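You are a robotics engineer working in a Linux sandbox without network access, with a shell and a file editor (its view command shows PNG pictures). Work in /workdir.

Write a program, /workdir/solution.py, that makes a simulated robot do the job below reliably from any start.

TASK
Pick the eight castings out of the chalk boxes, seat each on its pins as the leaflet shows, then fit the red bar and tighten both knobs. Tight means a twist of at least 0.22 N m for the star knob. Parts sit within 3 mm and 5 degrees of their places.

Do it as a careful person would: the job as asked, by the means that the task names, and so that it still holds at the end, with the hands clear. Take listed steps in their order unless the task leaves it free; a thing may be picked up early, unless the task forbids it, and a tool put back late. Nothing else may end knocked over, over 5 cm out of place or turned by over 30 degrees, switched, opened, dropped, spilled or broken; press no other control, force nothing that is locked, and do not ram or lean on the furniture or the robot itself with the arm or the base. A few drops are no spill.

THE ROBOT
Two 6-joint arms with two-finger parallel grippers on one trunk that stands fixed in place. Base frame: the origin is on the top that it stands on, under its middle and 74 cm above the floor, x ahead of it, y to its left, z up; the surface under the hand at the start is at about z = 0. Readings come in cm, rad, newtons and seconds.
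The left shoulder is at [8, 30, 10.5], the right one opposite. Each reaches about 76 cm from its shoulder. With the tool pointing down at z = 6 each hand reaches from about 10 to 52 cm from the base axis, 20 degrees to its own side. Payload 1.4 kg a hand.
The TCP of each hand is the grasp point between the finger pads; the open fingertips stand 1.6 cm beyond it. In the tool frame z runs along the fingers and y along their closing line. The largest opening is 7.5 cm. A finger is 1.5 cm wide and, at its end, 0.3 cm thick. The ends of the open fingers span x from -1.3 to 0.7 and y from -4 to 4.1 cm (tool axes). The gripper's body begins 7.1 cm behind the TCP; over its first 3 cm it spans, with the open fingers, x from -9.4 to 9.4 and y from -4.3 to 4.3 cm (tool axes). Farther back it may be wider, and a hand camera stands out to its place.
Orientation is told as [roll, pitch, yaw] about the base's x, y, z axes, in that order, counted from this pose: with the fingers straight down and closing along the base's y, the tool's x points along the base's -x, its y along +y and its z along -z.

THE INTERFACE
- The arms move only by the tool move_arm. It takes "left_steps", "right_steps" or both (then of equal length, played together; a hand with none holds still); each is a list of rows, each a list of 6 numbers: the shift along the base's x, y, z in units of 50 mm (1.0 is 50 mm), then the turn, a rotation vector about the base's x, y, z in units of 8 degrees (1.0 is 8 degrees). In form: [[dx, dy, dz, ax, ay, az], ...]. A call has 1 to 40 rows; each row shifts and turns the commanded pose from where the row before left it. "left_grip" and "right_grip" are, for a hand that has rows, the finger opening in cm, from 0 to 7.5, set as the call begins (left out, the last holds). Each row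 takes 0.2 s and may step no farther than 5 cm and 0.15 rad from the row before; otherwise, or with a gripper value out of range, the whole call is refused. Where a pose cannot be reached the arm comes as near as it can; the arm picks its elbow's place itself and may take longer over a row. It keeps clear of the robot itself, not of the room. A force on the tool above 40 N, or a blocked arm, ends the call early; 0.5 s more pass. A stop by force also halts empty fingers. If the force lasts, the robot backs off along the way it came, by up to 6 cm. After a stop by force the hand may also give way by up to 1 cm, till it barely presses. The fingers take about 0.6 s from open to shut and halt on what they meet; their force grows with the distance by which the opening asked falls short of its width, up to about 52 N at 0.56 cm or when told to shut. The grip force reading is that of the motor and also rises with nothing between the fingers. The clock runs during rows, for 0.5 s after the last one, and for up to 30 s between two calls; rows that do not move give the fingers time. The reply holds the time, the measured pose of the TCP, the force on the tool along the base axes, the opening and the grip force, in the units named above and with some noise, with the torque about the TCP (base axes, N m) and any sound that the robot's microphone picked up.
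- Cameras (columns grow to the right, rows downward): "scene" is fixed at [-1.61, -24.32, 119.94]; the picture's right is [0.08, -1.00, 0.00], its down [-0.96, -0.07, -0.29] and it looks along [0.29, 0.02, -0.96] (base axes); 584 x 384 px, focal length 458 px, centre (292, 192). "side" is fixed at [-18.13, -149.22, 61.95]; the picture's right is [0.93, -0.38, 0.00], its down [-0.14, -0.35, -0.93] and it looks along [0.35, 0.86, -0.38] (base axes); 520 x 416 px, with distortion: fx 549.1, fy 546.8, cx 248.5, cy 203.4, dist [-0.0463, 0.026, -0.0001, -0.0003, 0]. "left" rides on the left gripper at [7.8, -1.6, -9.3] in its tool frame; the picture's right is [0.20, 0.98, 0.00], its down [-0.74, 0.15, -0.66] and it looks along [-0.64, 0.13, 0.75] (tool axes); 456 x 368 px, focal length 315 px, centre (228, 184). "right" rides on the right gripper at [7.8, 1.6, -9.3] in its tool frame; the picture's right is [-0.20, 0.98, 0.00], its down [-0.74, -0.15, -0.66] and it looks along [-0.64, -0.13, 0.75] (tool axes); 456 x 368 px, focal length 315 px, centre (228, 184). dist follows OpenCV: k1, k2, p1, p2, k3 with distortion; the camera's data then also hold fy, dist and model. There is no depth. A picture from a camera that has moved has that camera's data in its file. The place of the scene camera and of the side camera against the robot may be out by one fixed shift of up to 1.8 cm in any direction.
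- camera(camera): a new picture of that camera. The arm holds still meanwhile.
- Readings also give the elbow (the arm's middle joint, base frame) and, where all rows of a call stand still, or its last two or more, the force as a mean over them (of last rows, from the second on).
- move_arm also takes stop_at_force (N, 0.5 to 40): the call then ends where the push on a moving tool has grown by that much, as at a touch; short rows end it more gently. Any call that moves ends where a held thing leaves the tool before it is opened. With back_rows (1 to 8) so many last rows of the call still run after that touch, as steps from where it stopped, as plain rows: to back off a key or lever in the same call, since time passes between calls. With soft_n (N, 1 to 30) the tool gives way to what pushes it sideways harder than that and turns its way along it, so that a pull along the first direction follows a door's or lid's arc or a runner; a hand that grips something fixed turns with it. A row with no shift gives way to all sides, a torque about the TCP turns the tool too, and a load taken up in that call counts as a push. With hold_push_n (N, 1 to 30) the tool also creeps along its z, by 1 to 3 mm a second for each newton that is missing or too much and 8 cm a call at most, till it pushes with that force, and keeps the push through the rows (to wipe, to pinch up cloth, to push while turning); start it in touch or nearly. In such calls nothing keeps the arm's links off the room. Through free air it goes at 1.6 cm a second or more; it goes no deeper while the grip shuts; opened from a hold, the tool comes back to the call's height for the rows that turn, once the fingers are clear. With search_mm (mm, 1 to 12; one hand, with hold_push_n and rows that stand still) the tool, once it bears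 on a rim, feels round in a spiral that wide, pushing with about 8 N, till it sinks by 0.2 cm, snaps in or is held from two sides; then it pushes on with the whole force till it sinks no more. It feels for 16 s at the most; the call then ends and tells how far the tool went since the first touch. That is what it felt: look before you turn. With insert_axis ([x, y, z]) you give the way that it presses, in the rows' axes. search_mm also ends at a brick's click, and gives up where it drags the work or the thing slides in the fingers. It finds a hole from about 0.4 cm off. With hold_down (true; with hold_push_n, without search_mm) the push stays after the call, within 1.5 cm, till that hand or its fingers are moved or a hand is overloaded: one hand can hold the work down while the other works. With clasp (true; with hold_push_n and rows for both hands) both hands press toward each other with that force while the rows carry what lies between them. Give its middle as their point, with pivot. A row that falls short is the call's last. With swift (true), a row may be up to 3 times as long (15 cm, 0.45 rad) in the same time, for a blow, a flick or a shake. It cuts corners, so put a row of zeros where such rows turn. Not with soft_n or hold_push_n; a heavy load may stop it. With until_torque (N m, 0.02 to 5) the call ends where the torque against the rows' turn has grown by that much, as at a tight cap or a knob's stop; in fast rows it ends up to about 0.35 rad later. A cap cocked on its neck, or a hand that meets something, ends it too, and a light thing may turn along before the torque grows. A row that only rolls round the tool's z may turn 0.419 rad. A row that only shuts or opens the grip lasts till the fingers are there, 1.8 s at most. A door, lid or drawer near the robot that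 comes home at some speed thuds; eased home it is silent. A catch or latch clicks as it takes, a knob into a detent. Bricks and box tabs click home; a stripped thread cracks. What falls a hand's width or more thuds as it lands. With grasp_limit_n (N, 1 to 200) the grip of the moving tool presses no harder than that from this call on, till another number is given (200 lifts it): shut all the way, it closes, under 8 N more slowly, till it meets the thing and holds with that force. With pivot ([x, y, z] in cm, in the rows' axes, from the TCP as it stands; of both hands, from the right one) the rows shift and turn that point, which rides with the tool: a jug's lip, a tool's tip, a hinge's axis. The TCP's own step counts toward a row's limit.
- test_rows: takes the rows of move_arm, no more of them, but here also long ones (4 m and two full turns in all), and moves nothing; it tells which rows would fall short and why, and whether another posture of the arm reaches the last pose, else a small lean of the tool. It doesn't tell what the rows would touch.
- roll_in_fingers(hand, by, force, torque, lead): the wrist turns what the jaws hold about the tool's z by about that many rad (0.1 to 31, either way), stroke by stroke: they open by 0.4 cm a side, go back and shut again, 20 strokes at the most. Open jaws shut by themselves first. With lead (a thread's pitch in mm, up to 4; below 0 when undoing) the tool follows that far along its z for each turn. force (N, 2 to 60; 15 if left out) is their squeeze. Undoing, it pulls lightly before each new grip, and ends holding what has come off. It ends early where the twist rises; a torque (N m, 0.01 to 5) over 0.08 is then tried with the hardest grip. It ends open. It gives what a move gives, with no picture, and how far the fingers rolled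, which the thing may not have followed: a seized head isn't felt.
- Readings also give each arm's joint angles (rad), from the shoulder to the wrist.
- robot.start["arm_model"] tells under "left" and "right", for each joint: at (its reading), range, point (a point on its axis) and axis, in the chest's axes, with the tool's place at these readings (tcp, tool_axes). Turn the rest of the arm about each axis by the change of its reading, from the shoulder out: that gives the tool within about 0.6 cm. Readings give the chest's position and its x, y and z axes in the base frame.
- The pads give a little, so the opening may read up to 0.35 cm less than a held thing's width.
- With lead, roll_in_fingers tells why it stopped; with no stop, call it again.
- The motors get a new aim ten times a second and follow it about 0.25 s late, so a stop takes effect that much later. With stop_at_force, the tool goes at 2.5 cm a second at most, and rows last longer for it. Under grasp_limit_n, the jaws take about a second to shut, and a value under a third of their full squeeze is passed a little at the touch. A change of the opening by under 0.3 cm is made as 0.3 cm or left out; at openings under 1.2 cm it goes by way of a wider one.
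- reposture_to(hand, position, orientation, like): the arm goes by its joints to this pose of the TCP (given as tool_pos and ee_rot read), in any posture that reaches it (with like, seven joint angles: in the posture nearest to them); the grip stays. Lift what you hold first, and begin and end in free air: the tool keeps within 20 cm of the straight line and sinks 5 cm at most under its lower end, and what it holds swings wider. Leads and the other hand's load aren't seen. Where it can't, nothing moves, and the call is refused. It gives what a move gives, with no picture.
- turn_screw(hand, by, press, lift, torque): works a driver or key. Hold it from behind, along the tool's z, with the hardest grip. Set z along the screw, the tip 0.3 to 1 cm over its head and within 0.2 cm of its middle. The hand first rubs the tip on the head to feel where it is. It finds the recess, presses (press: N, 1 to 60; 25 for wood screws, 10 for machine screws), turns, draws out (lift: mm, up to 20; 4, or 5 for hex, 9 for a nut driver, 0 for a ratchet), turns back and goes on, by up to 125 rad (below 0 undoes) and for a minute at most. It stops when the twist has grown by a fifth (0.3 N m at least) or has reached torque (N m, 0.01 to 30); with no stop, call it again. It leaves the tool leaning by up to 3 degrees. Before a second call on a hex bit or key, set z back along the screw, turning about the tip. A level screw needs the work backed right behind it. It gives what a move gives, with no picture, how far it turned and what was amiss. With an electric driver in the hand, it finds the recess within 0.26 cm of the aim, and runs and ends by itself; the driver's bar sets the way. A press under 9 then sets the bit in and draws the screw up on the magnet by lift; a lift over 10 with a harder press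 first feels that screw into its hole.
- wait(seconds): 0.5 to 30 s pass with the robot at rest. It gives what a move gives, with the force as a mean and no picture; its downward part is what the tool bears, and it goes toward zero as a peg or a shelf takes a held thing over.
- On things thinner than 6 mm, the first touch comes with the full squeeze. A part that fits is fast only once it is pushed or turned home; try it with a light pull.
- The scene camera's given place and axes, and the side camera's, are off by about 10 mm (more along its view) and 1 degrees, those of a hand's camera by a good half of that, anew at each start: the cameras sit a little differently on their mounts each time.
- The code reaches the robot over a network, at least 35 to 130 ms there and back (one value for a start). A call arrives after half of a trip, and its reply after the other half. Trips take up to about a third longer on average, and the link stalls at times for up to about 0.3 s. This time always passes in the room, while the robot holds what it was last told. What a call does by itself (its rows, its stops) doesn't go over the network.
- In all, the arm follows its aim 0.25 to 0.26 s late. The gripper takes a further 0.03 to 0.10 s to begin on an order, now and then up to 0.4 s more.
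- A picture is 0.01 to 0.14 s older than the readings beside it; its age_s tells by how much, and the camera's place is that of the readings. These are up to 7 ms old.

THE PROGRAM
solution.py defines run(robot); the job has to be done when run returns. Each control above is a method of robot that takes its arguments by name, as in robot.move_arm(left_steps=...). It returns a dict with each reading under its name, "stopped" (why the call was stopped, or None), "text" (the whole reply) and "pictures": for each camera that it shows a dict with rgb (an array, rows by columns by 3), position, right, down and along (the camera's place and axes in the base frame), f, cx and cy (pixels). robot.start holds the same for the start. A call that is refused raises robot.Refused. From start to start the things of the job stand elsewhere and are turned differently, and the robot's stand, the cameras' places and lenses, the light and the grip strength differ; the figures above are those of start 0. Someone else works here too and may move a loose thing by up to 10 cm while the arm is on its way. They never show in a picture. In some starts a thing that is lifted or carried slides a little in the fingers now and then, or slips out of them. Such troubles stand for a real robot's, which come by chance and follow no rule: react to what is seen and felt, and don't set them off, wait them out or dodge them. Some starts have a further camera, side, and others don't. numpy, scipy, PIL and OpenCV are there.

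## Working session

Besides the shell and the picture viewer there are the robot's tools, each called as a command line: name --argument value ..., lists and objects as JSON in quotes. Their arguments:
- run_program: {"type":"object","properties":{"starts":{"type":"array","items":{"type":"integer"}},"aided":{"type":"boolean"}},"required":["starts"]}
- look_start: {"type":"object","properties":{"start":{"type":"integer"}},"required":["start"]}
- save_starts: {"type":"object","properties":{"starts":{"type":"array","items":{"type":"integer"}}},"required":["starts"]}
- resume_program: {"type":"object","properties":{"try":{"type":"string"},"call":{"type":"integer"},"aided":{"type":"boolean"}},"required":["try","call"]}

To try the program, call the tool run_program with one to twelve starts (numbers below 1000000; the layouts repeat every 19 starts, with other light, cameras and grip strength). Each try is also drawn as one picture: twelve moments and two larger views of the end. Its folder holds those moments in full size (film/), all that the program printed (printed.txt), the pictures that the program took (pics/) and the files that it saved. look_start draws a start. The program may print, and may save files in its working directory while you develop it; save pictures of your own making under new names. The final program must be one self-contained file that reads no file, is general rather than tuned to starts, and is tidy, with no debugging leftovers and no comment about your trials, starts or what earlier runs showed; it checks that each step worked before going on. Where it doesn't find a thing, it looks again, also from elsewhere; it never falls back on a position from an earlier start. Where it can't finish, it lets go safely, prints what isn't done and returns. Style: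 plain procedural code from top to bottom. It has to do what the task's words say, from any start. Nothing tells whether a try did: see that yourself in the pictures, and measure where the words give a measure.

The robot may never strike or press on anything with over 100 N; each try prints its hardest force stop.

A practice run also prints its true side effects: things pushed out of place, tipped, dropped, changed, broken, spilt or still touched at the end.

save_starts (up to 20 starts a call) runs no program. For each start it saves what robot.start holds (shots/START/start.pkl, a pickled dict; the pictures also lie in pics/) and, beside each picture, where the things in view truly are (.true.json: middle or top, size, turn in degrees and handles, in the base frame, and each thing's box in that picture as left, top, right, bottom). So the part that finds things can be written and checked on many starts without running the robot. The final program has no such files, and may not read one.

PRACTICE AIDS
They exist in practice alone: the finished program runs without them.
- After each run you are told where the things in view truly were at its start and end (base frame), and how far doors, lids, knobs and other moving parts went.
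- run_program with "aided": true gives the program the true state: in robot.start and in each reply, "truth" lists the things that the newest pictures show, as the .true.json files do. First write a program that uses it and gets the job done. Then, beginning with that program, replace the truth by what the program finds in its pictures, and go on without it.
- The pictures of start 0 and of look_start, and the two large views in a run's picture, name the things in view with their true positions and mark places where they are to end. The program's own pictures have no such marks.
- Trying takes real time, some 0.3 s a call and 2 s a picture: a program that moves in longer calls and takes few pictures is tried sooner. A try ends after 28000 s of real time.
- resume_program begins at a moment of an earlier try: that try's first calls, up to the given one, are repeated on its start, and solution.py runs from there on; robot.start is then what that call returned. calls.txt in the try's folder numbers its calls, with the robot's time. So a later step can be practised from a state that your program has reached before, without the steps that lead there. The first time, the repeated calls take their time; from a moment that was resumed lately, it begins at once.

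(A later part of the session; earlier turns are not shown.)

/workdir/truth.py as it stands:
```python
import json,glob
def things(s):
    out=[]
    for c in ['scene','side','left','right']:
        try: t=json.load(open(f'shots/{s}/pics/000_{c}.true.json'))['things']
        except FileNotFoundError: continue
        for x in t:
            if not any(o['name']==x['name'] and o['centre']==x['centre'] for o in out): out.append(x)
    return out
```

```bash
cd /workdir; cat src/30_models.py | sed -n 1,200p
```

```text
# ---------------------------------------------------------------- models of the things

def casting_shape(name):
    """Bosses, webs and nest of a casting, about the middle of its underside."""
    shape, hand, row, y = NESTS[name]
    bosses = np.array(SHAPES[shape]["bosses"], float) * [1, hand, 1, 1]
    middle = bosses[:, :2].mean(0)
    bosses[:, :2] -= middle
    grips = [(x - middle[0], hand * y - middle[1], hand * angle * DEG + half, width, cost)
             for x, y, angles, width, cost in GRIPS[shape] for angle in angles for half in (0, np.pi)]
    return dict(SHAPES[shape], name=name, bosses=bosses, grips=grips,
                nest=flat(row * ROW_X, y, np.pi * (row < 0), PAD_TOP) @ shift(*middle))


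def prism(circles, foot, top, step=0.2):
    """The convex solid round these circles (x, y, radius): outline points, their normals, and its two heights."""
    circles, ring = np.array(circles, float), spokes(72)[np.arange(73) % 72]
    outer = circles[(ring @ circles[:, :2].T + circles[:, 2]).argmax(1)]
    line = outer[:, :2] + outer[:, 2:] * ring
    length = np.r_[0, np.cumsum(norm(np.diff(line, axis=0), axis=1))]
    stops = np.linspace(0, length[-1], int(length[-1] / step), endpoint=False)
    columns = np.stack([np.interp(stops, length, column) for column in np.c_[line, ring].T], 1)
    return columns[:, :2], columns[:, 2:], foot, top


def solid(prisms):
    """A thing made of these prisms, with points all over it and its outermost points."""
    points = []
    for xy, normals, foot, top in prisms:
        inner = grid_of(*[(half, MAP_CELL / 2) for half in np.ptp(xy, axis=0) / 2]) + (xy.max(0) + xy.min(0)) / 2
        inner = inner[(inner @ normals.T <= (xy * normals).sum(1)).all(1)]
        points += [at_height(inner, foot), at_height(inner, top)]
        points += [at_height(xy, z) for z in np.linspace(foot, top, int((top - foot) / 0.2) + 2)]
    points = np.concatenate(points)
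    ways = grid_of(*[(1, 0.25)] * 3)
    corners = [np.concatenate([at_height(xy[(spokes(24) @ xy.T).argmax(1)], z) for z in heights])
               for xy, _, *heights in prisms]
    return dict(prisms=prisms, relief=points, corners=np.array(corners), spread=points.var(0),
                hull=points[np.unique((ways @ points.T).argmax(1))])


def casting_model(name):
    model = casting_shape(name)
    bosses, ring = model["bosses"], spokes(RING_POINTS)
    rims = [level_edges(np.r_[b[:2] + ring * (b[3] + RIM_IN), b[:2] + ring * (b[2] - RIM_OUT)],
                        CASTING_HEIGHT - RIM_Z, np.r_[ring, -ring]) for b in bosses]
    prisms = [prism([b[:3]], 0.0, CASTING_HEIGHT) for b in bosses]
    for i, j, half_i, half_j in model["webs"]:
        prisms += [prism([(*bosses[i, :2], half_i), (*bosses[j, :2], half_j)], 0.0, WEB_HEIGHT),
                   prism([(*bosses[i, :2], WEB_RIB[0]), (*bosses[j, :2], WEB_RIB[0])], WEB_HEIGHT, WEB_RIB[1])]
    return dict(model, kind="casting", channel="shade", rims=np.concatenate(rims), weight=0.15, turns=1,
                marks=at_height(bosses[model["pinned"], :2], 0.0), entry=PIN_TOP - PAD_TOP,
                lines=[(x, y, 0.7, yaw, width) for x, y, yaw, width, _ in model["grips"]],
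                **solid(prisms), **grip_table(model["grips"], 0.35))


def bar_model():
    corners = grid_of((1, 2), (1, 2))
    prisms = [prism(at_height(corners * np.subtract(BAR_HALF, 0.6), 0.6), 0.0, BAR_THICK),
              prism(at_height(corners * np.subtract(RIB_HALF, 0.1), 0.1), BAR_THICK, RIB_TOP, 0.3)]
    grips = [(0.0, 0.0, yaw, 2 * RIB_HALF[1], 0.0) for yaw in (0, np.pi)]
    return dict(name="red bar", kind="bar", channel="red", polarity=-1, weight=1.0, turns=2, nest=flat(0, 0, np.pi / 2, POST_TOP),
                marks=np.array([(-STUD_Y, 0, 0), (STUD_Y, 0, 0)]), entry=STUD_TOP - POST_TOP,
                lines=[(0, 0, z, yaw, 2 * half[1]) for z, half in ((1.8, RIB_HALF), (0.4, BAR_HALF)) for yaw in (0, np.pi)],
                **solid(prisms), **grip_table(grips, BAR_THICK + 0.4))


def knob_model(name, way):
    star = [(0, 0, STAR_CORE)] + [(*LOBE_OUT * lobe, LOBE_RADIUS) for lobe in spokes(6)]
    prisms = [prism([circle], STAR_FOOT + 0.05, KNOB_HEIGHT - 0.05, 0.14) for circle in star]
    prisms.append(prism([(0, 0, KNOB_HUB)], 0.1, STAR_FOOT))
    width = 2 * (LOBE_OUT * np.sin(60 * DEG) + LOBE_RADIUS)
    grips = [(0.0, 0.0, k * 15 * DEG, *((3.8, ROUGH_GRIP) if k % 4 else (width, 0.0))) for k in range(24)]
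    return dict(name=name, kind="knob", channel="shade", polarity=1, weight=0.0, turns=24, marks=np.zeros((1, 3)),
                nest=flat(0, way * STUD_Y, 0, POST_TOP + BAR_THICK), entry=STUD_TOP - POST_TOP - BAR_THICK,
                lines=[(0, 0, z, yaw, across) for _, _, yaw, _, _ in grips for z, across in ((2.1, 3.65), (0.7, 2 * KNOB_HUB))],
                **solid(prisms), **grip_table(grips, 1.0))


def grip_table(grips, floor):
    """Each grip at each lean, as the tool's pose on the thing, with the fingertips at height floor."""
    table = []
    for x, y, yaw, width, cost in grips:
        for lean in LEANS:
            pose = flat(x, y, yaw) @ turn(y=-lean) @ DOWN @ shift(0.25 * np.sin(3 * lean), 0, -0.85)
            lowest = apply(pose, [(-0.55, 0, TIP), (0.6, 0, TIP)])[:, 2].min()
            table.append((shift(z=floor - lowest) @ pose, width, lean, cost >= ROUGH_GRIP,
                          cost + ((lean - 6 * DEG) / 0.35) ** 2))
    columns = dict(zip(("grips", "widths", "leans", "rough", "costs"), map(np.array, zip(*table))))
    return dict(columns, setbacks={side: np.zeros(len(table)) for side in SIDES})


def cover(pic, model, T):
    """1 where a thing at this pose would show in the picture."""
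    mask = np.zeros(pic["shade"].shape, np.uint8)
    corners = apply(inv(pic["pose"]) @ T, model["corners"])
    pixels = (corners[..., :2] / np.maximum(corners[..., 2:], 0.1) * pic["f"] + [pic["cx"], pic["cy"]]) * 8 - 4
    for outline, ahead in zip(pixels.astype(np.int32), corners[..., 2] > 1.5):
        if ahead.any():
            cv2.fillConvexPoly(mask, cv2.convexHull(outline[ahead]), 1, shift=3)
    return mask


def silhouette(model, pic, T):
    """The edge model of the outline that a thing at this pose shows to the camera, as if darker than all behind it."""
    eye, edges = apply(inv(T), pic["pose"][:3, 3]), []
    for xy, normals, foot, top in model["prisms"]:
        facing = ((eye[:2] - xy) * normals).sum(1) > 0
        for z, shown in ((top, eye[2] > top), (foot, eye[2] < foot)):
            rim = level_edges(xy, z, normals)
            rim[:, 2, 2] += 0.02 if z == top else -0.02
            edges.append(rim[facing != shown])
        heights = np.arange(foot + 0.1, top, 0.2)
        for k in np.flatnonzero(facing != np.roll(facing, 1)):
            points = at_height(np.tile(xy[k], (len(heights), 1)), heights)
            edges.append(edge_points(points, np.array([0, 0, 1.0]), at_height(normals[k], 0.0)))
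    edges = np.concatenate(edges)
    uv, normal = edge_pixels(pic, T, edges)
    covered = sample(cover(pic, model, T).astype(np.float32), (uv + 2.5 * normal)[None])[0]
    return edges[(covered < 0.3) | ~in_sight(pic, uv)]


def edges_of(model, pic, T):
    """A casting's bright rims; of the bar or a knob, the outline that it shows to this camera."""
    if "rims" in model:
        return model["rims"]
    edges = silhouette(model, pic, T)
    edges[:, 2] = edges[:, 0] + model["polarity"] * (edges[:, 2] - edges[:, 0])
    return edges


def outline_distance(model, xy):
    """How far points lie outside a casting's outline, seen from above."""
    bosses = model["bosses"]
    distance = (norm(xy[:, None] - bosses[:, :2], axis=2) - bosses[:, 2]).min(1)
    for i, j, half_i, half_j in model["webs"]:
        start, span = bosses[i, :2], bosses[j, :2] - bosses[i, :2]
        t = np.clip((xy - start) @ span / (span @ span), 0, 1)
        distance = np.minimum(distance, norm(xy - start - t[:, None] * span, axis=1) - half_i - t * (half_j - half_i))
    return distance


def jig_map():
    """The distance to the nearest yellow outline, on a grid of JIG_CELL over the plate."""
    xy = grid_of((PLATE_HALF[0] + 2, JIG_CELL), (PLATE_HALF[1] + 2, JIG_CELL))
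    distance = np.min([outline_distance(model, apply(inv(model["nest"]), at_height(xy, 0.0))[:, :2])
                       for model in map(casting_shape, NESTS)], 0) - OUTLINE_GAP
    return distance.reshape(len(np.unique(xy[:, 0])), -1)


def jig_model():
    """The pads, pins, posts and studs of the jig, and in its relief also the plate's top."""
    prisms = []
    for model in map(casting_shape, NESTS):
        bores = np.c_[apply(model["nest"], at_height(model["bosses"][:, :2], 0.0))[:, :2], model["bosses"][:, 3]]
        prisms += [prism([bore + [0, 0, PAD_OUT]], 0.0, PAD_TOP) for bore in bores]
        prisms += [prism([bore], PAD_TOP, top)
                   for bore, top in zip(bores[model["pinned"]], (INNER_PIN_TOP, PIN_TOP, PIN_TOP))]
    for y in (-STUD_Y, STUD_Y):
        prisms += [prism([(0, y, 1.0)], 0.0, POST_TOP), prism([(0, y, 0.4)], POST_TOP, STUD_TOP)]
    model = solid(prisms)
    plate = at_height(grid_of((PLATE_HALF[0], MAP_CELL / 2), (PLATE_HALF[1], MAP_CELL / 2)), 0.0)
    return dict(model, relief=np.r_[model["relief"], plate])


def body_model():
    """The robot's post, the feet of its arms and their plates, as far up as a hand's camera may see them."""
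    plates = [prism(at_height(grid_of((1, 2), (1, 2)) * FOOT_PLATE + BASE[side], 0.5), 0.0, 0.5) for side in SIDES]
    return solid(plates + [prism([circle], 0.0, min(height, 22.0)) for *circle, height in FIXTURES])


def finger_edges(gap):
    edges = []
    for way in (-1, 1):
        corners = (FINGER_OUTLINE + [0, gap / 2, 0]) * [1, way, 1]
        outward = [(0, way, 0), (0, way, 0), (0, 0, 1), (-0.5, -way, 0.5), (-1, -way, 0)]
        for start, end, out, count in zip(corners, corners[1:], outward, (10, 10, 3, 4, 14)):
            points = start + (np.arange(count)[:, None] + 0.5) / count * (end - start)
            edges.append(edge_points(points, (end - start) / norm(end - start), np.array(out, float)))
    return np.concatenate(edges)


def finger_mask(pic, tool, gap):
    """1 where the hand hides the view of its own camera."""
    mask = np.zeros(pic["shade"].shape, np.uint8)
    for way in (-1, 1):
        corners = [project(pic, tool, [(x, way * (gap / 2 + y), z) for x, y in
                                       ((back, inner), (front, inner), (front, outer))])
                   for z, back, front, inner, outer in FINGER_SECTIONS]
        for pair in zip(corners, corners[1:]):
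            cv2.fillConvexPoly(mask, cv2.convexHull(np.concatenate(pair).astype(np.int32)), 1)
    mask[-45:] = 1
    return cv2.dilate(mask, np.ones((7, 7), np.uint8)).astype(np.float32)
```

```bash
cd /workdir; python - <<'E'
from truth import *
import numpy as np
for s in range(19):
    T=things(s)
    out=[]
    for t in T:
        n=t.get('name'); p=t['centre']
        d=min(np.hypot(p[0]-6,p[1]-30),np.hypot(p[0]-6,p[1]+30))
        if d>49 and any(k in n for k in ('knob','arm','carrier','link','bracket','wish','bar')): out.append(f"{n[:18]} ({p[0]:.0f},{p[1]:.0f}) {d:.1f}")
    print(s,'; '.join(out)[:220])
E
grep -h "plan .*knob.*lean" runs/015_start2*/log.txt | awk '{print $NF, $(NF-2), $6,$7}' | sort -k2 -n | tail -12
```

```text
0 left-hand steering (36,-71) 50.4; left-hand hub carr (51,-72) 61.5; star knob (63,-59) 64.3
1 wishbone (54,-50) 52.4; star knob (46,-69) 56.0
2 left-hand steering (44,-63) 50.3; star knob (61,3) 61.2; star knob (53,-56) 53.9
3 left-hand steering (57,-21) 52.1
4 keeper bar (49,-3) 51.0
5 wishbone (60,-7) 58.1
6 
7 keeper bar (48,1) 50.6
8 wishbone (60,-49) 57.6; keeper bar (50,-6) 49.8
9 drop link (47,65) 54.0; star knob (61,51) 58.7
10 left-hand steering (46,-68) 55.5; star knob (50,-3) 51.4
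11 star knob (54,-16) 49.8
12 wishbone (50,-2) 52.4; star knob (55,55) 55.5
13 
14 left-hand steering (39,-69) 51.3
15 drop link (56,28) 50.2; left-hand hub carr (53,-48) 50.6; keeper bar (50,-8) 49.2; star knob (62,-34) 56.6
16 
17 left-hand caliper  (51,58) 53.2; right-hand steerin (30,78) 53.7; star knob (52,2) 53.4
18 star knob (56,-50) 54.1
0.0 8 <46.57 -7.11
0.2 16 <49.90 12.37
0.8 24 <40.86 15.33
0.8 24 <52.96 -56.23
1.7 32 <45.85 -69.17
1.7 32 <50.29 2.74
1.7 32 <55.18 55.04
2.5 38 <60.04 3.77
5.6 44 <60.37 51.31
5.6 44 <60.72 50.97
5.6 44 <62.61 -59.30
5.6 44 <63.32 -32.25
```

```bash
cd /workdir; cat src/60_see.py src/65_things.py
```

```text
# ---------------------------------------------------------------- looking and learning

def jig_of(belief):
    return flat(*belief[JIG_AT])


def loose_of(belief):
    return flat(*belief[LOOSE_AT])


def aim_camera(job, pic):
    """Gives a hand camera's picture the pose that the belief puts it at."""
    arm = job["arms"][pic["side"]]
    pic["tool"] = pose_at(job["belief"], arm["side"], pic["q"])
    pic["pose"] = pic["tool"] @ arm["mount"]
    return pic


def look(job, arm):
    side = arm["side"]
    pic = prepared(job["robot"].camera(camera=side)["pictures"][side])
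    arm["q"] = inverse(side, pic["given"] @ inv(arm["given_mount"]))
    pic = aim_camera(job, dict(pic, side=side, q=arm["q"], gap=arm["gap"]))
    pic["hidden"] = finger_mask(pic, pic["tool"], arm["gap"])
    return pic


def learn(job, pic, place, fit):
    """Updates the belief from one sighting of a thing whose pose is place(belief).

    Returns the thing's pose as the arm should take it from where it is now.
    """
    side, mount = pic["side"], job["arms"][pic["side"]]["mount"]
    seen = inv(pic["pose"]) @ fit["pose"]

    def miss(belief):
        return untwist(inv(pose_at(belief, side, pic["q"]) @ mount @ seen) @ place(belief))

    blur = 4 * fit["covariance"]
    noise = blur + np.diag(VIEW_NOISE ** 2)
    belief, doubt = job["belief"], job["doubt"]
    for _ in range(2):
        r, jacobian = linearised(miss, belief)
        r = r + jacobian @ (job["belief"] - belief)
        scatter = jacobian @ doubt @ jacobian.T + noise
        surprise = max(1.0, r @ inv(scatter) @ r / 20)
        gain = doubt @ jacobian.T @ inv(scatter + (surprise ** 2 - 1) * noise)
        belief = job["belief"] - gain @ r
    job["belief"], job["doubt"] = belief, doubt - gain @ jacobian @ doubt
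    return aim_camera(job, pic)["pose"] @ seen @ twist(blur @ inv(noise) @ miss(belief))


def see_jig(job, pic):
    """The jig's pose as this picture shows it, or as believed where too little of it shows."""
    jig = jig_of(job["belief"])
    fit = fit_jig(pic, job["outlines"], jig, np.array([0.02] * 3 + [0.6] * 3))
    if fit["count"] >= 150 and fit["match"] >= 0.45:
        jig = learn(job, pic, jig_of, fit)
    return jig


def hide(pic, T, points):
    """Leaves what a thing with these outermost points covers out of later fits."""
    corners = np.clip(project(pic, T, points), -2000, 2000).astype(np.int32)
    cv2.fillConvexPoly(pic["hidden"], cv2.convexHull(corners), 1.0)


def view_poses(target, yaws, leans, distances):
    """Tool poses whose camera has the target in the free part of its picture, with their costs."""
    options = [(yaw, lean, distance) for yaw in yaws for lean in leans for distance in distances]
    poses = [shift(*target) @ turn(z=yaw) @ turn(y=-lean) @ DOWN @ shift(*-(CAMERA_AT + distance * VIEW_RAY))
             for yaw, lean, distance in options]
    return np.array(poses), np.array([distance + 20 * abs(lean) for _, lean, distance in options])


def view_from(job, side, target, yaw, distances, yaw_cost):
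    """The best free pose from which this hand sees the target, turned about as wished: (cost, pose)."""
    yaws = yaw + np.arange(-12, 12) * 15 * DEG
    poses, costs = view_poses(target, yaws, np.arange(-10, 31, 10) * DEG, distances)
    costs = costs + yaw_cost * np.repeat(abs(yaws - yaw), len(poses) // len(yaws))
    free = (leeway(job, side, poses) > 0.02) & (clearance(job["wide map"], poses, hand_points(OPEN)) > 2.0)
    costs = np.where(free & (poses[:, 2, 3] > 6.0), costs, np.inf)
    return costs.min(), poses[costs.argmin()]


def fit_mount(arm, pics):
    """Finds where the camera sits on the hand, from the open fingers in its pictures."""
    fits = []
    for pic in pics:
        pic, edges = dict(pic, pose=arm["given_mount"], hidden=0 * pic["hidden"]), finger_edges(pic["gap"])
        rough = best_shift(pic, "shade", edges, np.eye(4), grid_of(*[(1.6, 0.16)] * 3), 2.5)[0]
        fits.append(fit_edges(pic, "shade", edges, np.eye(4), np.array([0.01] * 3 + [0.6] * 3), rough))
    fits = sorted(fits, key=lambda fit: -fit["match"])[:(len(fits) + 1) // 2]
    arm["mount"] = inv(twist(np.median([untwist(fit["pose"]) for fit in fits], 0))) @ arm["given_mount"]


def calibrate(job, arm, views):
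    """Looks at the jig from several sides, to learn where it is and how the arm errs. False if it isn't seen."""
    side, pics, seen = arm["side"], [], False
    jig = jig_of(job["belief"])
    toward = np.arctan2(jig[1, 3] - BASE[side][1], jig[0, 3] - BASE[side][0])
    open_hand(job, arm)
    for x, y, yaw in views:
        cost, pose = view_from(job, side, apply(jig, (x, y, 0)), toward + yaw * DEG, (26, 30, 36), 20.0)
        if np.isfinite(cost) and travel(job, arm, pose):
            pics.append(look(job, arm))
    if pics:
        fit_mount(arm, pics)
    errors = [shift(z=z) @ turn(*np.multiply(angles, DEG)) @ turn(z=half)
              for *angles, z in grid_of((9, 3), (9, 3), (7, 3.5), (2, 2)) for half in (0.0, np.pi)]
    for pic in pics:
        pic["hidden"] = finger_mask(aim_camera(job, pic), pic["tool"], pic["gap"])
        jig = jig_of(job["belief"])
        fit = search_jig(pic, job["outlines"], jig @ np.array(errors))
        if fit["count"] >= 200 and fit["match"] >= 0.45:
            job["belief"][JIG_AT][2] += np.pi * (jig[:3, 0] @ fit["pose"][:3, 0] < 0)
            learn(job, pic, jig_of, fit)
            seen = True
    return seen


def scene_picture(job):
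    """A picture of the scene camera, with the robot masked out."""
    pic = prepared(job["robot"].camera(camera="scene")["pictures"]["scene"])
    pic["pose"] = job["scene fix"] @ pic["given"]
    limbs = [((0, 0, 0), (0, 0, 4), 6.0)]
    for side, arm in job["arms"].items():
        foot, tool = np.array([*BASE[side], 0.0]), tool_of(job, arm)
        elbow = apply(shift(*foot) @ turn(z=arm["q"][0]) @ shift(SHOULDER_OUT, 0, SHOULDER_Z) @ turn(y=arm["q"][1]),
                      (0, 0, UPPER_ARM))
        wrist, body = apply(tool, [(-TCP_OUT, 0, -HAND - WRIST), (0, 0, -7)])
        limbs += [(foot, foot + [0, 0, SHOULDER_Z], 6.5), (foot + [0, 0, SHOULDER_Z], elbow, 5.5),
                  (elbow, wrist, 7.0), (wrist, body, 9.5)]
    for start, end, radius in limbs:
        points = np.linspace(start, end, 30)
        for pixel, depth in zip(project(pic, np.eye(4), points), apply(inv(pic["pose"]), points)[:, 2]):
            cv2.circle(pic["hidden"], tuple(np.clip(pixel, -5000, 5000).astype(int).tolist()),
                       int(radius * pic["f"] / max(depth, 20)), 1.0, -1)
    return pic


def note_bare_table(job, pic):
    """Notes which cells of the map show nothing but the table, or chalk on it."""
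    view, visible = top_view(pic, "shade", MAP[0], np.multiply(MAP[1], MAP_CELL), MAP_CELL, 0.5)
    even = cv2.morphologyEx(view, cv2.MORPH_OPEN, np.ones((5, 5), np.uint8))
    level = np.clip((even - np.median(even[visible])) * 100 + 128, 0, 255).astype(np.uint8)
    odd = abs(level.astype(int) - cv2.medianBlur(level, 61)) > 16
    odd |= top_view(pic, "red", MAP[0], np.multiply(MAP[1], MAP_CELL), MAP_CELL, 0.5)[0] > 0.3
    job["bare"][visible] = cv2.dilate(odd.astype(np.uint8), np.ones((9, 9), np.uint8))[visible] == 0

# ---------------------------------------------------------------- keeping track of the loose things

def match_near(pic, model, T, search, swing, spread):
    """Fits a model near the pose T: within search cm along its own level, and within the angle swing."""
    step = max(0.12, search / 12)
    shifts = grid_of((search, step), (search, step), (0.7 * (search > 1), 0.7))
    angle = step / norm(model["hull"][:, :2], axis=1).max()
    poses = [T @ turn(z=k * angle) for k in range(-int(swing / angle), int(swing / angle) + 1, 2)] + [T]
    tried = [best_shift(pic, model["channel"], edges_of(model, pic, pose)[::2], pose, shifts) for pose in poses]
    pose = max(tried, key=lambda entry: entry[1])[0]
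    for reaches in ((6, 4), (2.5, 1.5)):
        prior = T @ levelled(inv(T) @ pose, 0.0)
        fit = fit_edges(pic, model["channel"], edges_of(model, pic, pose), prior, spread, pose, reaches)
        pose = fit["pose"]
    return fit


def convincing(fit):
    return fit["match"] > 0.75 and fit["seen"] > 0.3


def overlap(job, name, T, other, U):
    """Whether two things at these poses would stand on the same ground."""
    if norm(T[:2, 3] - U[:2, 3]) > 24:
        return False
    a, b = (apply(pose, job["models"][n]["relief"][::19])[:, :2] for n, pose in ((name, T), (other, U)))
    near = cdist(a, b) < 0.3
    return max(near.any(0).mean(), near.any(1).mean()) > 0.12


def claim(job, name, T):
    """Notes where a thing lies; whatever else was thought to lie there doesn't."""
    for other, place in list(job["places"].items()):
        if other != name and other not in job["done"] and overlap(job, name, T, other, place):
            forget(job, other)
    job["places"][name] = T
    job["sure"].add(name)


def forget(job, name):
    job["places"].pop(name, None)
    job["sure"].discard(name)


def note_sighting(job, pic, name, fit):
    """Takes a fit of a thing that lies flat on the table as its place, and learns from it."""
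    job["belief"][LOOSE_AT] = *fit["pose"][:2, 3], yaw_of(fit["pose"])
    job["doubt"][LOOSE_AT, :] = job["doubt"][:, LOOSE_AT] = 0
    job["doubt"][LOOSE_AT, LOOSE_AT] = np.diag(DOUBT[LOOSE_AT] ** 2)
    claim(job, name, levelled(learn(job, pic, loose_of, fit)))


def loose_names(job, kind):
    return [name for name, model in job["models"].items() if model["kind"] == kind and name not in job["done"]]


def beside_jig(job, T):
    """Whether this place is on the table, off the jig and within the arms' range."""
    xy = apply(inv(jig_of(job["belief"])), T[:3, 3])[:2]
    return (abs(xy) > PLATE_HALF).any() and min(norm(T[:2, 3] - BASE[side]) for side in SIDES) < 72


def recognise(job, pic, name, middle, half):
    """Looks for a thing around this point in a hand's picture. Other castings are noted too."""
    model, corner, size, cell = job["models"][name], middle[:2] - half, (2 * half, 2 * half), half / 100
    if model["kind"] == "casting":
        spots = spot_castings(pic, [job["models"][n] for n in loose_names(job, "casting")], corner, size, cell)
        distinct = []
        for score, other, T in spots:
            if score > 0.25 and not any(n == other and norm(U - T) < 1 for n, U in distinct):
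                distinct.append((other, T))
        fits = [(other, match_near(pic, job["models"][other], T, 0.25, 0, ON_TABLE)) for other, T in distinct[:16]]
        fits = [(other, fit) for other, fit in fits if fit["good"].reshape(-1, 2 * RING_POINTS).mean(1).min() > 0.5]
    elif model["kind"] == "knob":
        spots = spot_knobs(pic, corner, size, cell)
        fits = [(name, match_near(pic, model, T, 0.8, 30 * DEG, ON_TABLE)) for _, T in spots]
    else:
        T = spot_rectangle(pic, "red", BAR_HALF, 1.0)[1]
        fits = [(name, match_near(pic, model, T, 3.0, 4 * DEG, ON_TABLE))]
    taken = {}
    for other, fit in sorted(fits, key=lambda entry: -entry[1]["match"]):
        T = fit["pose"]
        if (convincing(fit) and fit["seen"] > 0.55 and other not in taken and beside_jig(job, T) and abs(T[2, 3]) < 1.0
                and not any(overlap(job, other, T, n, U["pose"]) for n, U in taken.items())):
            taken[other] = fit
            claim(job, other, levelled(T, 0.0))
    if name in taken:
        note_sighting(job, pic, name, taken[name])
    return name in taken


def survey(job, pic):
    """Gives rough places to the things that no hand camera has confirmed, from a scene picture."""
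    if job["leaflet"] is not None:
        hide(pic, np.eye(4), leaflet_face(job["leaflet"], 0.0))
    note_bare_table(job, pic)
    wanted = [name for name in job["models"] if name not in job["sure"]]
    spots = spot_castings(pic, [job["models"][name] for name in wanted if name in NESTS], *TABLE, 0.2)
    if "red bar" in wanted:
        score, T = spot_rectangle(pic, "red", BAR_HALF, 1.0)
        spots.append((score, "red bar", T))
    for score, T in spot_knobs(pic, *TABLE, 0.2):
        left = T[1, 3] > job["belief"][JIG_AT][1]
        spots += [(0.4 + 0.3 * score - 0.02 * (left != (name == "left knob")), name, T)
                  for name in wanted if job["models"][name]["kind"] == "knob"]
    for name in wanted:
        forget(job, name)
    for score, name, T in sorted(spots, key=lambda entry: -entry[0]):
        if (score > 0.45 and name not in job["places"] and beside_jig(job, T)
                and not any(overlap(job, name, T, other, U) for other, U in job["places"].items())
                and not any(other == name and norm(T[:2, 3] - U[:2, 3]) < 3 for other, U in job["dead ends"])):
            job["places"][name] = T
    draw_maps(job)


def view_place(job, name, target, wide, wish=None):
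    """Looks at a point of the table with the hand that sees it best, and tells if the thing is there."""
    draw_maps(job)
    options = []
    for side in SIDES:
        wished = wish is not None and wish[0] == side
        yaw = wish[1] if wished else np.arctan2(target[1] - BASE[side][1], target[0] - BASE[side][0])
        cost, pose = view_from(job, side, target, yaw, (30, 33, 36, 40) if wide else (20, 23, 26, 30, 36), 3.0)
        options.append((cost - 6 * wished, side, pose))
    cost, side, pose = min(options, key=lambda option: option[0])
    if not np.isfinite(cost):
        return False
    arm = job["arms"][side]
    open_hand(job, arm)
    return travel(job, arm, pose) and recognise(job, look(job, arm), name, target, 17 if wide else 12)


def find(job, name):
    """Gets a close look at a thing: where it was last seen, then by the scene camera, then all over the table."""
    job["dead ends"] = []
    for attempt in range(4):
        if name not in job["places"]:
            for arm in job["arms"].values():
                park(job, arm, (AWAY, ASIDE)[attempt == 2])
            survey(job, scene_picture(job))
        if name in job["places"]:
            place, wish = job["places"][name], None
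            plan = plan_move(job, name, ferry=False)
            if plan and name != "red bar":
                wish = plan["side"], yaw_of(place @ job["models"][name]["grips"][plan["grip"]] @ DOWN)
            for wide in (name == "red bar", True):
                if name in job["places"] and view_place(job, name, place[:3, 3] + [0, 0, 1.5], wide, wish):
                    return True
                wish = None
            if name not in job["places"] or not recover(job, name, place, 0.0):
                job["dead ends"].append((name, place))
                forget(job, name)
            if name in job["done"]:
                return False
    for x, y in sorted(grid_of((27, 18), (72, 18)) + [29, 0], key=lambda xy: xy[1]):
        if beside_jig(job, shift(x, y)) and view_place(job, name, np.array([x, y, 1.5]), True):
            return True
    return False
```

```bash
cd /workdir; cat src/85_knob.py src/82_right.py src/75_fallen.py
```

```text
# ---------------------------------------------------------------- turning the knobs

def screw_poses(job, arm, foot, angles, pitch=0.0):
    """The tool's poses when it is turned clockwise by these angles about a knob whose foot is at this point."""
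    poses = shift(*foot) @ hinge(2, yaw_of(thing_of(job, arm)) - angles)
    poses[:, 2, 3] -= pitch * angles / (2 * np.pi)
    return poses @ inv(arm["held"])


def turning_room(job, arm, foot, way):
    """How far the hand can turn about the knob: clockwise for way 1, else the other way."""
    angles = np.arange(0, 200, 5) * DEG
    free = leeway(job, arm["side"], screw_poses(job, arm, foot, way * angles)) > 0.04
    free[:free[:8].argmax() + 1] = True
    return angles[np.argmin(np.r_[free[1:], False])]


def stroke(job, arm, foot, angle, pace, pitch=0.0, **options):
    """Turns the hand clockwise about the knob, by pace a row."""
    poses = screw_poses(job, arm, foot, np.linspace(0, angle, int(abs(angle) / pace) + 2)[1:], pitch)
    return drive(job, arm, joints_for(job, arm["side"], poses), touching=True, **options)


def start_thread(job, arm, above):
    """Presses the held knob lightly on its stud and turns it. True if a light pull then doesn't lift it."""
    pressed = shift(z=-HOVER - LEAD_IN - 0.25) @ above
    slide(job, arm, pressed @ inv(arm["held"]), 0.3, touching=True)
    angle = turning_room(job, arm, pressed[:3, 3], 1)
    stroke(job, arm, pressed[:3, 3], angle, 5 * DEG)
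    tool = tool_of(job, arm)
    slide(job, arm, shift(z=0.9) @ tool, 0.4, touching=True)
    if arm["thing"] and tool_of(job, arm)[2, 3] < tool[2, 3] + 0.4:
        slide(job, arm, tool, 0.4, touching=True)
        return True
    if arm["thing"] and slide(job, arm, shift(z=1.3) @ tool, 0.4):
        stroke(job, arm, thing_of(job, arm)[:3, 3], -angle, 7.5 * DEG)
    return False


def draw_tight(job, arm, foot):
    """Turns on in small steps. True once the knob resists with the twist asked for."""
    for pose in screw_poses(job, arm, foot, np.arange(1, 17) * 1.5 * DEG):
        if arm["twist"] <= TIGHT:
            drive(job, arm, joints_for(job, arm["side"], pose[None]), touching=True)
    return arm["twist"] > TIGHT


def wind_back(job, arm, model, foot):
    """Opens the fingers, turns the hand back by whole lobes, and shuts them. True if they hold the knob."""
    set_fingers(job, arm, KNOB_OPENING)
    if not arm["in_step"]:
        get_in_step(job, arm)
    for lean in np.array([0, 8, 16]) * DEG:
        arm["held"] = inv(model["grips"][np.isclose(model["leans"], lean)][0])
        if turning_room(job, arm, foot, 1) + turning_room(job, arm, foot, -1) > 140 * DEG:
            break
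    stroke(job, arm, foot, -(turning_room(job, arm, foot, -1) // (60 * DEG)) * 60 * DEG, 7.5 * DEG)
    settle(job, arm, screw_poses(job, arm, foot, np.zeros(1))[0], np.zeros((1, 3)), 0.3, 1)
    set_fingers(job, arm, 0.0)
    return 3.0 < arm["gap"] < 4.1


def reach_for_knob(job, arm, model, rise):
    """Brings the open hand down, by sight, round a knob that stands this far up its stud. Returns the knob's foot."""
    on_stud, grips = model["nest"] @ shift(z=rise), model["grips"][model["leans"] == 0]
    grip = grips[leeway(job, arm["side"], jig_of(job["belief"]) @ on_stud @ grips).argmax()]
    draw_maps(job)
    set_fingers(job, arm, KNOB_OPENING)
    if not travel(job, arm, backed(jig_of(job["belief"]) @ on_stud @ grip, 4.0)):
        return None
    knob = see_jig(job, look(job, arm)) @ on_stud
    slide(job, arm, backed(knob @ grip, 2.5), 0.8)
    return knob[:3, 3] if steer(job, arm, knob @ grip, KNOB_OPENING, 0.2) else None


def tighten(job, arm):
    """Turns the started knob down stroke by stroke, slowly toward the end of its thread, till it is tight.

    After a missed hold the hand comes down on the knob anew, then the other hand does. A knob that
    neither finds on its stud has fallen.
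    """
    model, foot = arm["thing"], thing_of(job, arm)[:3, 3]
    job["places"][model["name"]], arm["thing"] = thing_of(job, arm), None
    turns_left, felt = (model["entry"] - LEAD_IN) / PITCH, False
    for attempt, arm in enumerate((arm, arm, other_arm(job, arm), arm)):
        if attempt:
            foot = reach_for_knob(job, arm, model, max(turns_left, 0) * PITCH)
        while foot is not None and turns_left > -3 and wind_back(job, arm, model, foot):
            angle, before, felt = turning_room(job, arm, foot, 1), arm["q"][5], felt or attempt > 0
            if angle < 30 * DEG:
                break
            whole = stroke(job, arm, foot, angle, (7.5 if turns_left > 1.5 else 3.0) * DEG, PITCH, until_torque=0.3)
            turns = (angle if whole else max(before - arm["q"][5], 0.3)) / (2 * np.pi)
            turns_left, foot = turns_left - turns, foot - [0, 0, PITCH * turns]
            if (arm["twist"] > 0.25 or not whole) and draw_tight(job, arm, foot):
                let_go(job, arm, KNOB_OPENING)
                if not check_off(job, arm, model["name"]):
                    job["stuck"].add(model["name"])
                return
        let_go(job, arm, KNOB_OPENING)
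        if turns_left <= -3:
            break
    job["stuck" if felt or turns_left <= -3 else "fallen"].add(model["name"])

# ---------------------------------------------------------------- setting a fallen thing upright

def all_round_grips(model):
    """The tool's poses on a thing from every side, across it or by its faces, and its width in each."""
    lines = [(flat(x, y, yaw, z), width) for x, y, z, yaw, width in model["lines"]]
    lines += [(shift(*xy.mean(0)) @ turn(x=way * np.pi / 2), np.nan) for xy, *_ in model["prisms"] for way in (-1, 1)]
    ways = np.array([turn(y=k * 15 * DEG) @ DOWN @ shift(z=-depth) for k in range(24) for depth in (-0.3, 0.3, 1.0)])
    depths, backs = np.array(FINGER_SECTIONS)[::-1, :2].T
    grips, widths = [], []
    for line, width in lines:
        x, y, z = np.moveaxis(apply_each(inv(line @ ways), model["relief"][::5]), -1, 0)
        between = (z < TIP) & (x < 0.7) & (x > np.interp(z, depths, backs))
        low, high = np.where(between, y, 9).min(1), np.where(between, y, -9).max(1)
        for k in np.flatnonzero(((z > -5.5) | (abs(x) > 11)).all(1) & (high > low) & ~(abs(high - low - width) > 0.4)):
            grips.append(line @ ways[k] @ shift(y=(low[k] + high[k]) / 2))
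            widths.append(high[k] - low[k])
    return np.array(grips), np.array(widths)


def release_poses(model, lying):
    """Ways to stand a thing on the table, with costs.

    From the cheap ones it tips onto its foot. Dearer ones bring it nearer to upright, and the last keeps it as it lies.
    """
    middle, foot, ways = model["relief"].mean(0), model["hull"][model["hull"][:, 2] < 0.2], spokes(24)
    reaches = (foot - middle)[:, :2] @ ways.T
    poses, costs = [np.eye(4)], [0.0]
    for way, reach in zip(ways, reaches.max(0)):
        for tilt in np.array([12, 25, 36, 46, 58, 68, 80, 92, 102]) * DEG:
            falls_flat = (middle[2] * np.sin(tilt) * ways @ way < 0.72 * np.cos(tilt) * reaches.max(0)).all()
            if falls_flat or tilt < tilt_of(lying) - 50 * DEG:
                poses.append(turn(-tilt * way[1], tilt * way[0]))
                costs.append(3 * tilt if falls_flat else 3 + 6 * tilt + 3 * reach)
    poses = np.array(poses + [lying])
    poses[:, :3, 3] -= apply_each(poses, middle[None])[:, 0]
    poses[:, 2, 3] -= apply_each(poses, model["hull"])[..., 2].min(1)
    return poses, np.array(costs + [30.0])


def plan_righting(job, side, name, tried):
    """How to take a fallen thing and where to let go of it, or None. The jaws may come askew and square it up."""
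    model, lying = job["models"][name], job["places"][name]
    draw_maps(job, name)
    grips, widths = all_round_grips(model)
    skews = np.array([shift(z=0.8) @ turn(x, 0, z) @ shift(z=-0.8) for x, z in SKEWS])
    picks = np.argwhere((lying @ grips[:, None] @ skews)[..., 2, 2] < -0.6)
    grips, widths, skews = grips[picks[:, 0]], widths[picks[:, 0]], skews[picks[:, 1]]
    poses, askew = lying @ grips @ skews, picks[:, 1] > 0
    lever = norm(grips[:, :3, 3] + 0.8 * grips[:, :3, 2] - model["relief"].mean(0), axis=1)
    take = sum(reach_costs(job, side, poses, above) for above in (backed(poses, 4.0), shift(z=5.0) @ poses)) / 2
    take += room_costs(job, poses, widths + 1.2 + 0.5 * askew, 6) + 0.5 * lever + 4 * (1 + poses[:, 2, 2]) + 5 * askew
    take += 2.5 * ((abs(grips[:, 2, 1]) > 0.9) & (widths < 1.7))
    take += sum(4 * np.exp(-norm(grips - grip, axis=(1, 2)) ** 2) for grip in tried)
    stands, costs = release_poses(model, lying)
    pairs = []
    for k in np.argsort(take)[:600]:
        points, tools = hand_points(widths[k] + 1.6), stands @ grips[k]
        low = (apply_each(tools, points)[..., 2] - 0.8 * (points[:, 2] < -4.5)).min(1)
        total = np.where((low > 0.2) & (tools[:, 2, 2] < -0.25), take[k] + costs + 3 * (1 + tools[:, 2, 2]), np.inf)
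        pairs += [(total[j], k, j) for j in np.argsort(total)[:2] if np.isfinite(total[j])]
    spots, best = free_spots(job, model), (np.inf, None)
    way = 0.03 * norm((spots - lying)[:, :2, 3], axis=1) + 0.1 * abs(norm(spots[:, :2, 3] - BASE[side], axis=1) - 36)
    for cost, k, j in sorted(pairs)[:80] * bool(len(spots)):
        tools = spots @ stands[j] @ grips[k]
        costs = cost + way + reach_costs(job, side, tools, backed(tools, 4.0))
        near = np.argsort(costs)[:60]
        costs = costs[near] + room_costs(job, tools[near], np.full(len(near), widths[k] + 2.5))
        if costs.min() < best[0]:
            best = costs.min(), dict(side=side, grip=grips[k], skew=skews[k], width=widths[k], cost=costs.min(),
                                     stand=spots[near[costs.argmin()]] @ stands[j])
    return best[1]


def set_upright(job, name, plan):
    """Takes a thing as it lies, stands it on the table as planned, and lets it tip onto its foot."""
    model, lying, arm = job["models"][name], job["places"][name], job["arms"][plan["side"]]
    on_thing = plan["grip"] @ plan["skew"]
    open_hand(job, arm)
    draw_maps(job)
    over = room_above(job, lying @ on_thing, OPEN, apply(lying, model["hull"])[:, 2].max() + 0.5)
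    if not travel(job, arm, backed(lying @ on_thing, over + 0.5)):
        return
    pic = evidence(job, look(job, arm), name, lying[:3, 3])
    lying = max((shift(*xy) @ lying for xy in grid_of((1.05, 0.15), (1.05, 0.15))),
                key=lambda T: agreement(job, model, [pic], T) - 30 * norm(T - lying))
    job["places"][name] = tool_of(job, arm) @ arm["mount"] @ inv(pic["pose"]) @ lying
    set_fingers(job, arm, min(OPEN, plan["width"] + 1.6))
    slide(job, arm, backed(job["places"][name] @ on_thing, over), 0.8)
    if take(job, arm, name, on_thing, plan["width"], over):
        slide(job, arm, shift(z=5.0) @ tool_of(job, arm), 0.8)
        arm["held"] = plan["skew"] @ arm["held"]
        set_down(job, arm, plan["stand"])


def recover(job, name, last, reach):
    """Looks for a thing in any attitude within reach of where it last was, and rights it.

    True once it lies upright on the table, or in its nest. One that seems to stand just where a
    close look has missed it may be propped on something, so it is moved as well.
    """
    model, tried = job["models"][name], []
    targets = [last[:2, 3] + offset for offset in ([(0, 0)] + list(reach * spokes(6)) * (reach > 0))]
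    for _ in range(14):
        target = np.r_[targets[0], 2.5]
        job["places"][name] = job["places"].get(name, last)
        draw_maps(job)
        views = {side: views_round(job, side, target, model["kind"] == "bar") for side in SIDES}
        side = min(SIDES, key=lambda side: views[side][0])
        arm = job["arms"][side]
        open_hand(job, arm)
        pics = [look(job, arm) for pose in views[side][1] if travel(job, arm, pose)]
        pics = [evidence(job, pic, name, target) for pic in pics]
        T = locate(job, model, pics, target) if len(pics) > 1 else None
        if T is None or T[0, 3] > WALL_X or not borne_out(model, pics, T):
            targets = targets[1:]
            if not targets:
                break
            continue
        job["places"][name], targets[0] = T, T[:2, 3]
        puzzling = not reach and not tried and norm((T - last)[:2, 3]) < 3.0
        if tilt_of(T) < 15 * DEG and beside_jig(job, T) and abs(T[2, 3]) < 1.0 and not puzzling:
            claim(job, name, levelled(T, 0.0))
            return True
        if tilt_of(T) < 10 * DEG and model["kind"] != "knob" and check_off(job, arm, name):
            return True
        if norm((T[:3, 3] - target)[:2]) < 5.0:
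            note_bare_table(job, scene_picture(job))
            plans = [plan for plan in (plan_righting(job, side, name, tried) for side in SIDES) if plan]
            if not plans:
                break
            plan = min(plans, key=lambda plan: plan["cost"])
            tried.append(plan["grip"])
            set_upright(job, name, plan)
            targets[0] = job["places"][name][:2, 3]
    return False

# ---------------------------------------------------------------- finding a thing that has fallen

def evidence(job, pic, name, target):
    """Adds three maps to a hand's picture: edges, brass, and votes for this thing's colour.

    A vote is 1 where the colour shows, -1 where it doesn't, and 0 where something else may hide it.
    """
    seen, model = see_jig(job, aim_camera(job, pic)), job["models"][name]
    jig = jig_of(job["belief"])
    pic["pose"] = jig @ inv(seen) @ pic["pose"]
    if job["leaflet"] is not None:
        hide(pic, shift(-0.7, 0, -1.5), leaflet_face(job["leaflet"], 1.0))
    plate = cover(pic, dict(corners=at_height(grid_of((1, 2), (1, 2)) * PLATE_HALF, 0.0)[None]), jig)
    shade, mauve, blue = (cv2.blur(pic[channel], (3, 3)) - np.median(np.r_[0, pic[channel][pic["hidden"] + off == 0]])
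                          for channel, off in (("shade", 0), ("mauve", plate), ("blue", plate)))
    grey = np.minimum(mauve / 0.012 + 3 * cv2.erode(plate, np.ones((11, 11))), 2.6 - abs(blue - 0.02) / 0.045)
    brass = (blue < -0.3) & (mauve - blue / 2 > 0.12) & (mauve < 0.08)
    level = {"casting": np.where(pic["colour"].max(2) > 248, 1.0, grey), "bar": mauve / 0.17,
             "knob": np.maximum((4 * mauve - shade) / 0.5, 2 * brass)}[model["kind"]]
    votes, known = cv2.morphologyEx(np.tanh(2 * level - 2), cv2.MORPH_OPEN, None), np.zeros(level.shape, np.uint8)
    if model["kind"] != "bar":
        known = cover(pic, job["jig"], jig) | cover(pic, job["body"], np.eye(4))
        for other in job["places"].keys() - {name}:
            known |= cover(pic, job["models"][other], job["places"][other])
        unknown = cv2.erode((votes > known + pic["hidden"]).astype(np.uint8), None)
        _, blobs, stats, _ = cv2.connectedComponentsWithStats(unknown)
        areas = stats[:, cv2.CC_STAT_AREA] * (norm(pic["pose"][:3, 3] - target) / pic["f"]) ** 2
        known |= unknown & (areas > 3 * np.ptp(model["hull"], axis=0)[:2].prod())[blobs]
    maps = dict(votes=np.where(cv2.dilate(known, np.ones((5, 5))), np.minimum(votes, 0) * (known == 0), votes),
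                brass=brass, edges=np.tanh(np.hypot(*np.gradient(pic["shade"])) / 0.06))
    return dict(pic, **{key: np.pad((image * (1 - pic["hidden"]))[1:-1, 1:-1], 1).astype(np.float32)
                        for key, image in maps.items()})


def agreement(job, model, pics, T):
    """How many pixels speak for a thing at this pose; fewer if it floats over the table or sinks into it."""
    low = apply(T, model["hull"])[:, 2].min()
    total = -300 * (low if beside_jig(job, T) else min(low - PLATE_TOP, 0)) ** 2
    for pic in pics:
        mask = cover(pic, model, T)
        total += pic["votes"][mask > 0].sum() + 2 * pic["edges"][mask > cv2.erode(mask, None)].sum()
        if model["kind"] == "knob":
            insert = cover(pic, dict(corners=model["corners"][-1:] * [1, 1, 0.3]), T) > pic["hidden"]
            total += (3 * pic["brass"][insert] - 0.5 * ((pic["pose"] - T)[:3, 3] @ T[:3, 2] < 0)).sum()
    return total


def stir(model, step, twirl=(0, 0, 0)):
    """The change of pose that moves a thing's points by about these six lengths, after a turn about its middle."""
    middle, radii = shift(z=model["hull"][:, 2].max() / 2), np.sqrt(model["spread"].sum() - model["spread"])
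    return middle @ twist(step / np.r_[radii, 1, 1, 1]) @ turn(*twirl) @ inv(middle)


def climb(model, score, poses, sizes, width):
    """Improves each pose by random steps of these sizes, width of them at a time."""
    dice = np.random.default_rng(0)
    for size in sizes:
        steps = size * dice.normal(size=(width, 6)) * (dice.random((width, 6)) < 0.6)
        tried = poses[:, None] @ np.array([np.eye(4)] + [stir(model, step) for step in steps])
        poses = tried[np.arange(len(poses)), np.reshape(score(tried.reshape(-1, 4, 4)), (len(poses), -1)).argmax(1)]
    return poses


def best_of(score, poses, count):
    """So many poses that differ from each other, best first."""
    kept = []
    for T in poses[np.argsort(score(poses))[::-1]]:
        if len(kept) < count and all(norm((T - U)[:3] * [2, 2, 3, 1]) > 1.5 for U in kept):
            kept.append(T)
    return np.array(kept)


def rough_poses(model, pics, target):
    """Poses in any attitude at which a thing lies within what all pictures show of its colour."""
    half, cell = 12.0 + norm(model["hull"], axis=1).max(), 0.3
    corner, shape = np.r_[target[:2] - half, -0.6], np.array([2 * half / cell, 2 * half / cell, 40], int)
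    voxels = corner + cell * np.moveaxis(np.indices(shape), 0, -1)
    volume = np.mean([sample(cv2.blur(pic["votes"], (7, 7)), project(pic, np.eye(4), voxels)) for pic in pics], 0)
    volume = np.pad(volume[1:-1, 1:-1, 1:-1], 1, constant_values=-1)
    dice = np.random.default_rng(0)
    points = dice.choice(model["relief"], 80)

    def score(poses):
        cells = np.clip(np.rint((apply_each(poses, points) - corner) / cell).astype(int), 0, shape - 1)
        return volume[cells[..., 0], cells[..., 1], cells[..., 2]].mean(1)

    weights = np.maximum(volume.ravel(), 0.0).astype(float) ** 4 + 1e-9
    poses = np.tile(np.eye(4), (30000, 1, 1))
    poses[:, :3, :3] = Rotation.from_quat(dice.normal(size=(len(poses), 4))).as_matrix()
    poses[:, :3, 3] = (dice.choice(voxels.reshape(-1, 3), len(poses), p=weights / weights.sum())
                       - np.einsum("nij,nj->ni", poses[:, :3, :3], dice.choice(points, len(poses))))
    return best_of(score, climb(model, score, best_of(score, poses, 200), np.geomspace(1.0, 0.15, 20), 30), 30)


def locate(job, model, pics, target):
    """The likeliest pose of a thing near this point, however it lies."""
    def score(poses):
        return [agreement(job, model, pics, T) for T in poses]

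    def polished(T):
        options = dict(initial_simplex=0.35 * np.eye(7, 6) - 0.05, maxfev=250, xatol=0.02, fatol=5)
        result = minimize(lambda step: -score([T @ stir(model, step)])[0], np.zeros(6), method="Nelder-Mead", options=options)
        return T @ stir(model, result.x)

    twirls = np.array([stir(model, np.zeros(6), k * np.pi / 5 * axis) for k in range(10) for axis in np.eye(3)[:2]])
    poses = rough_poses(model, pics, target)
    for _ in range(2):
        poses = best_of(score, (poses[:, None] @ twirls).reshape(-1, 4, 4), 16)
        poses = best_of(score, climb(model, score, poses, [0.5, 0.4, 0.3, 0.3, 0.2, 0.2], 15), 5)
        poses = best_of(score, np.array([polished(T) for T in poses]), 3)
    return poses[0]


def borne_out(model, pics, T):
    """Whether the pictures show a thing's colour where this pose puts it, and not around it."""
    inside, around = [np.zeros(1)], [np.zeros(1)]
    for pic in pics:
        mask = cover(pic, model, T)
        inside.append(pic["votes"][mask > 0])
        around.append(pic["votes"][cv2.dilate(mask, np.ones((13, 13))) > cv2.dilate(mask, np.ones((5, 5)))])
    inside, around = np.concatenate(inside), np.concatenate(around).clip(0)
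    return inside.mean() - 4 * around.mean() > max(0.18, 0.35 * abs(inside).mean())


def views_round(job, side, target, far):
    """Poses from which a hand sees a place from four sides, and their cost."""
    toward = np.arctan2(target[1] - BASE[side][1], target[0] - BASE[side][0])
    views = [view_from(job, side, target, toward + yaw * DEG, np.arange(32 if far else 24, 42, 3), 20.0)
             for yaw in (-90, -30, 30, 90)]
    return sum(min(cost, 100) for cost, _ in views), [pose for cost, pose in views if np.isfinite(cost)]
```

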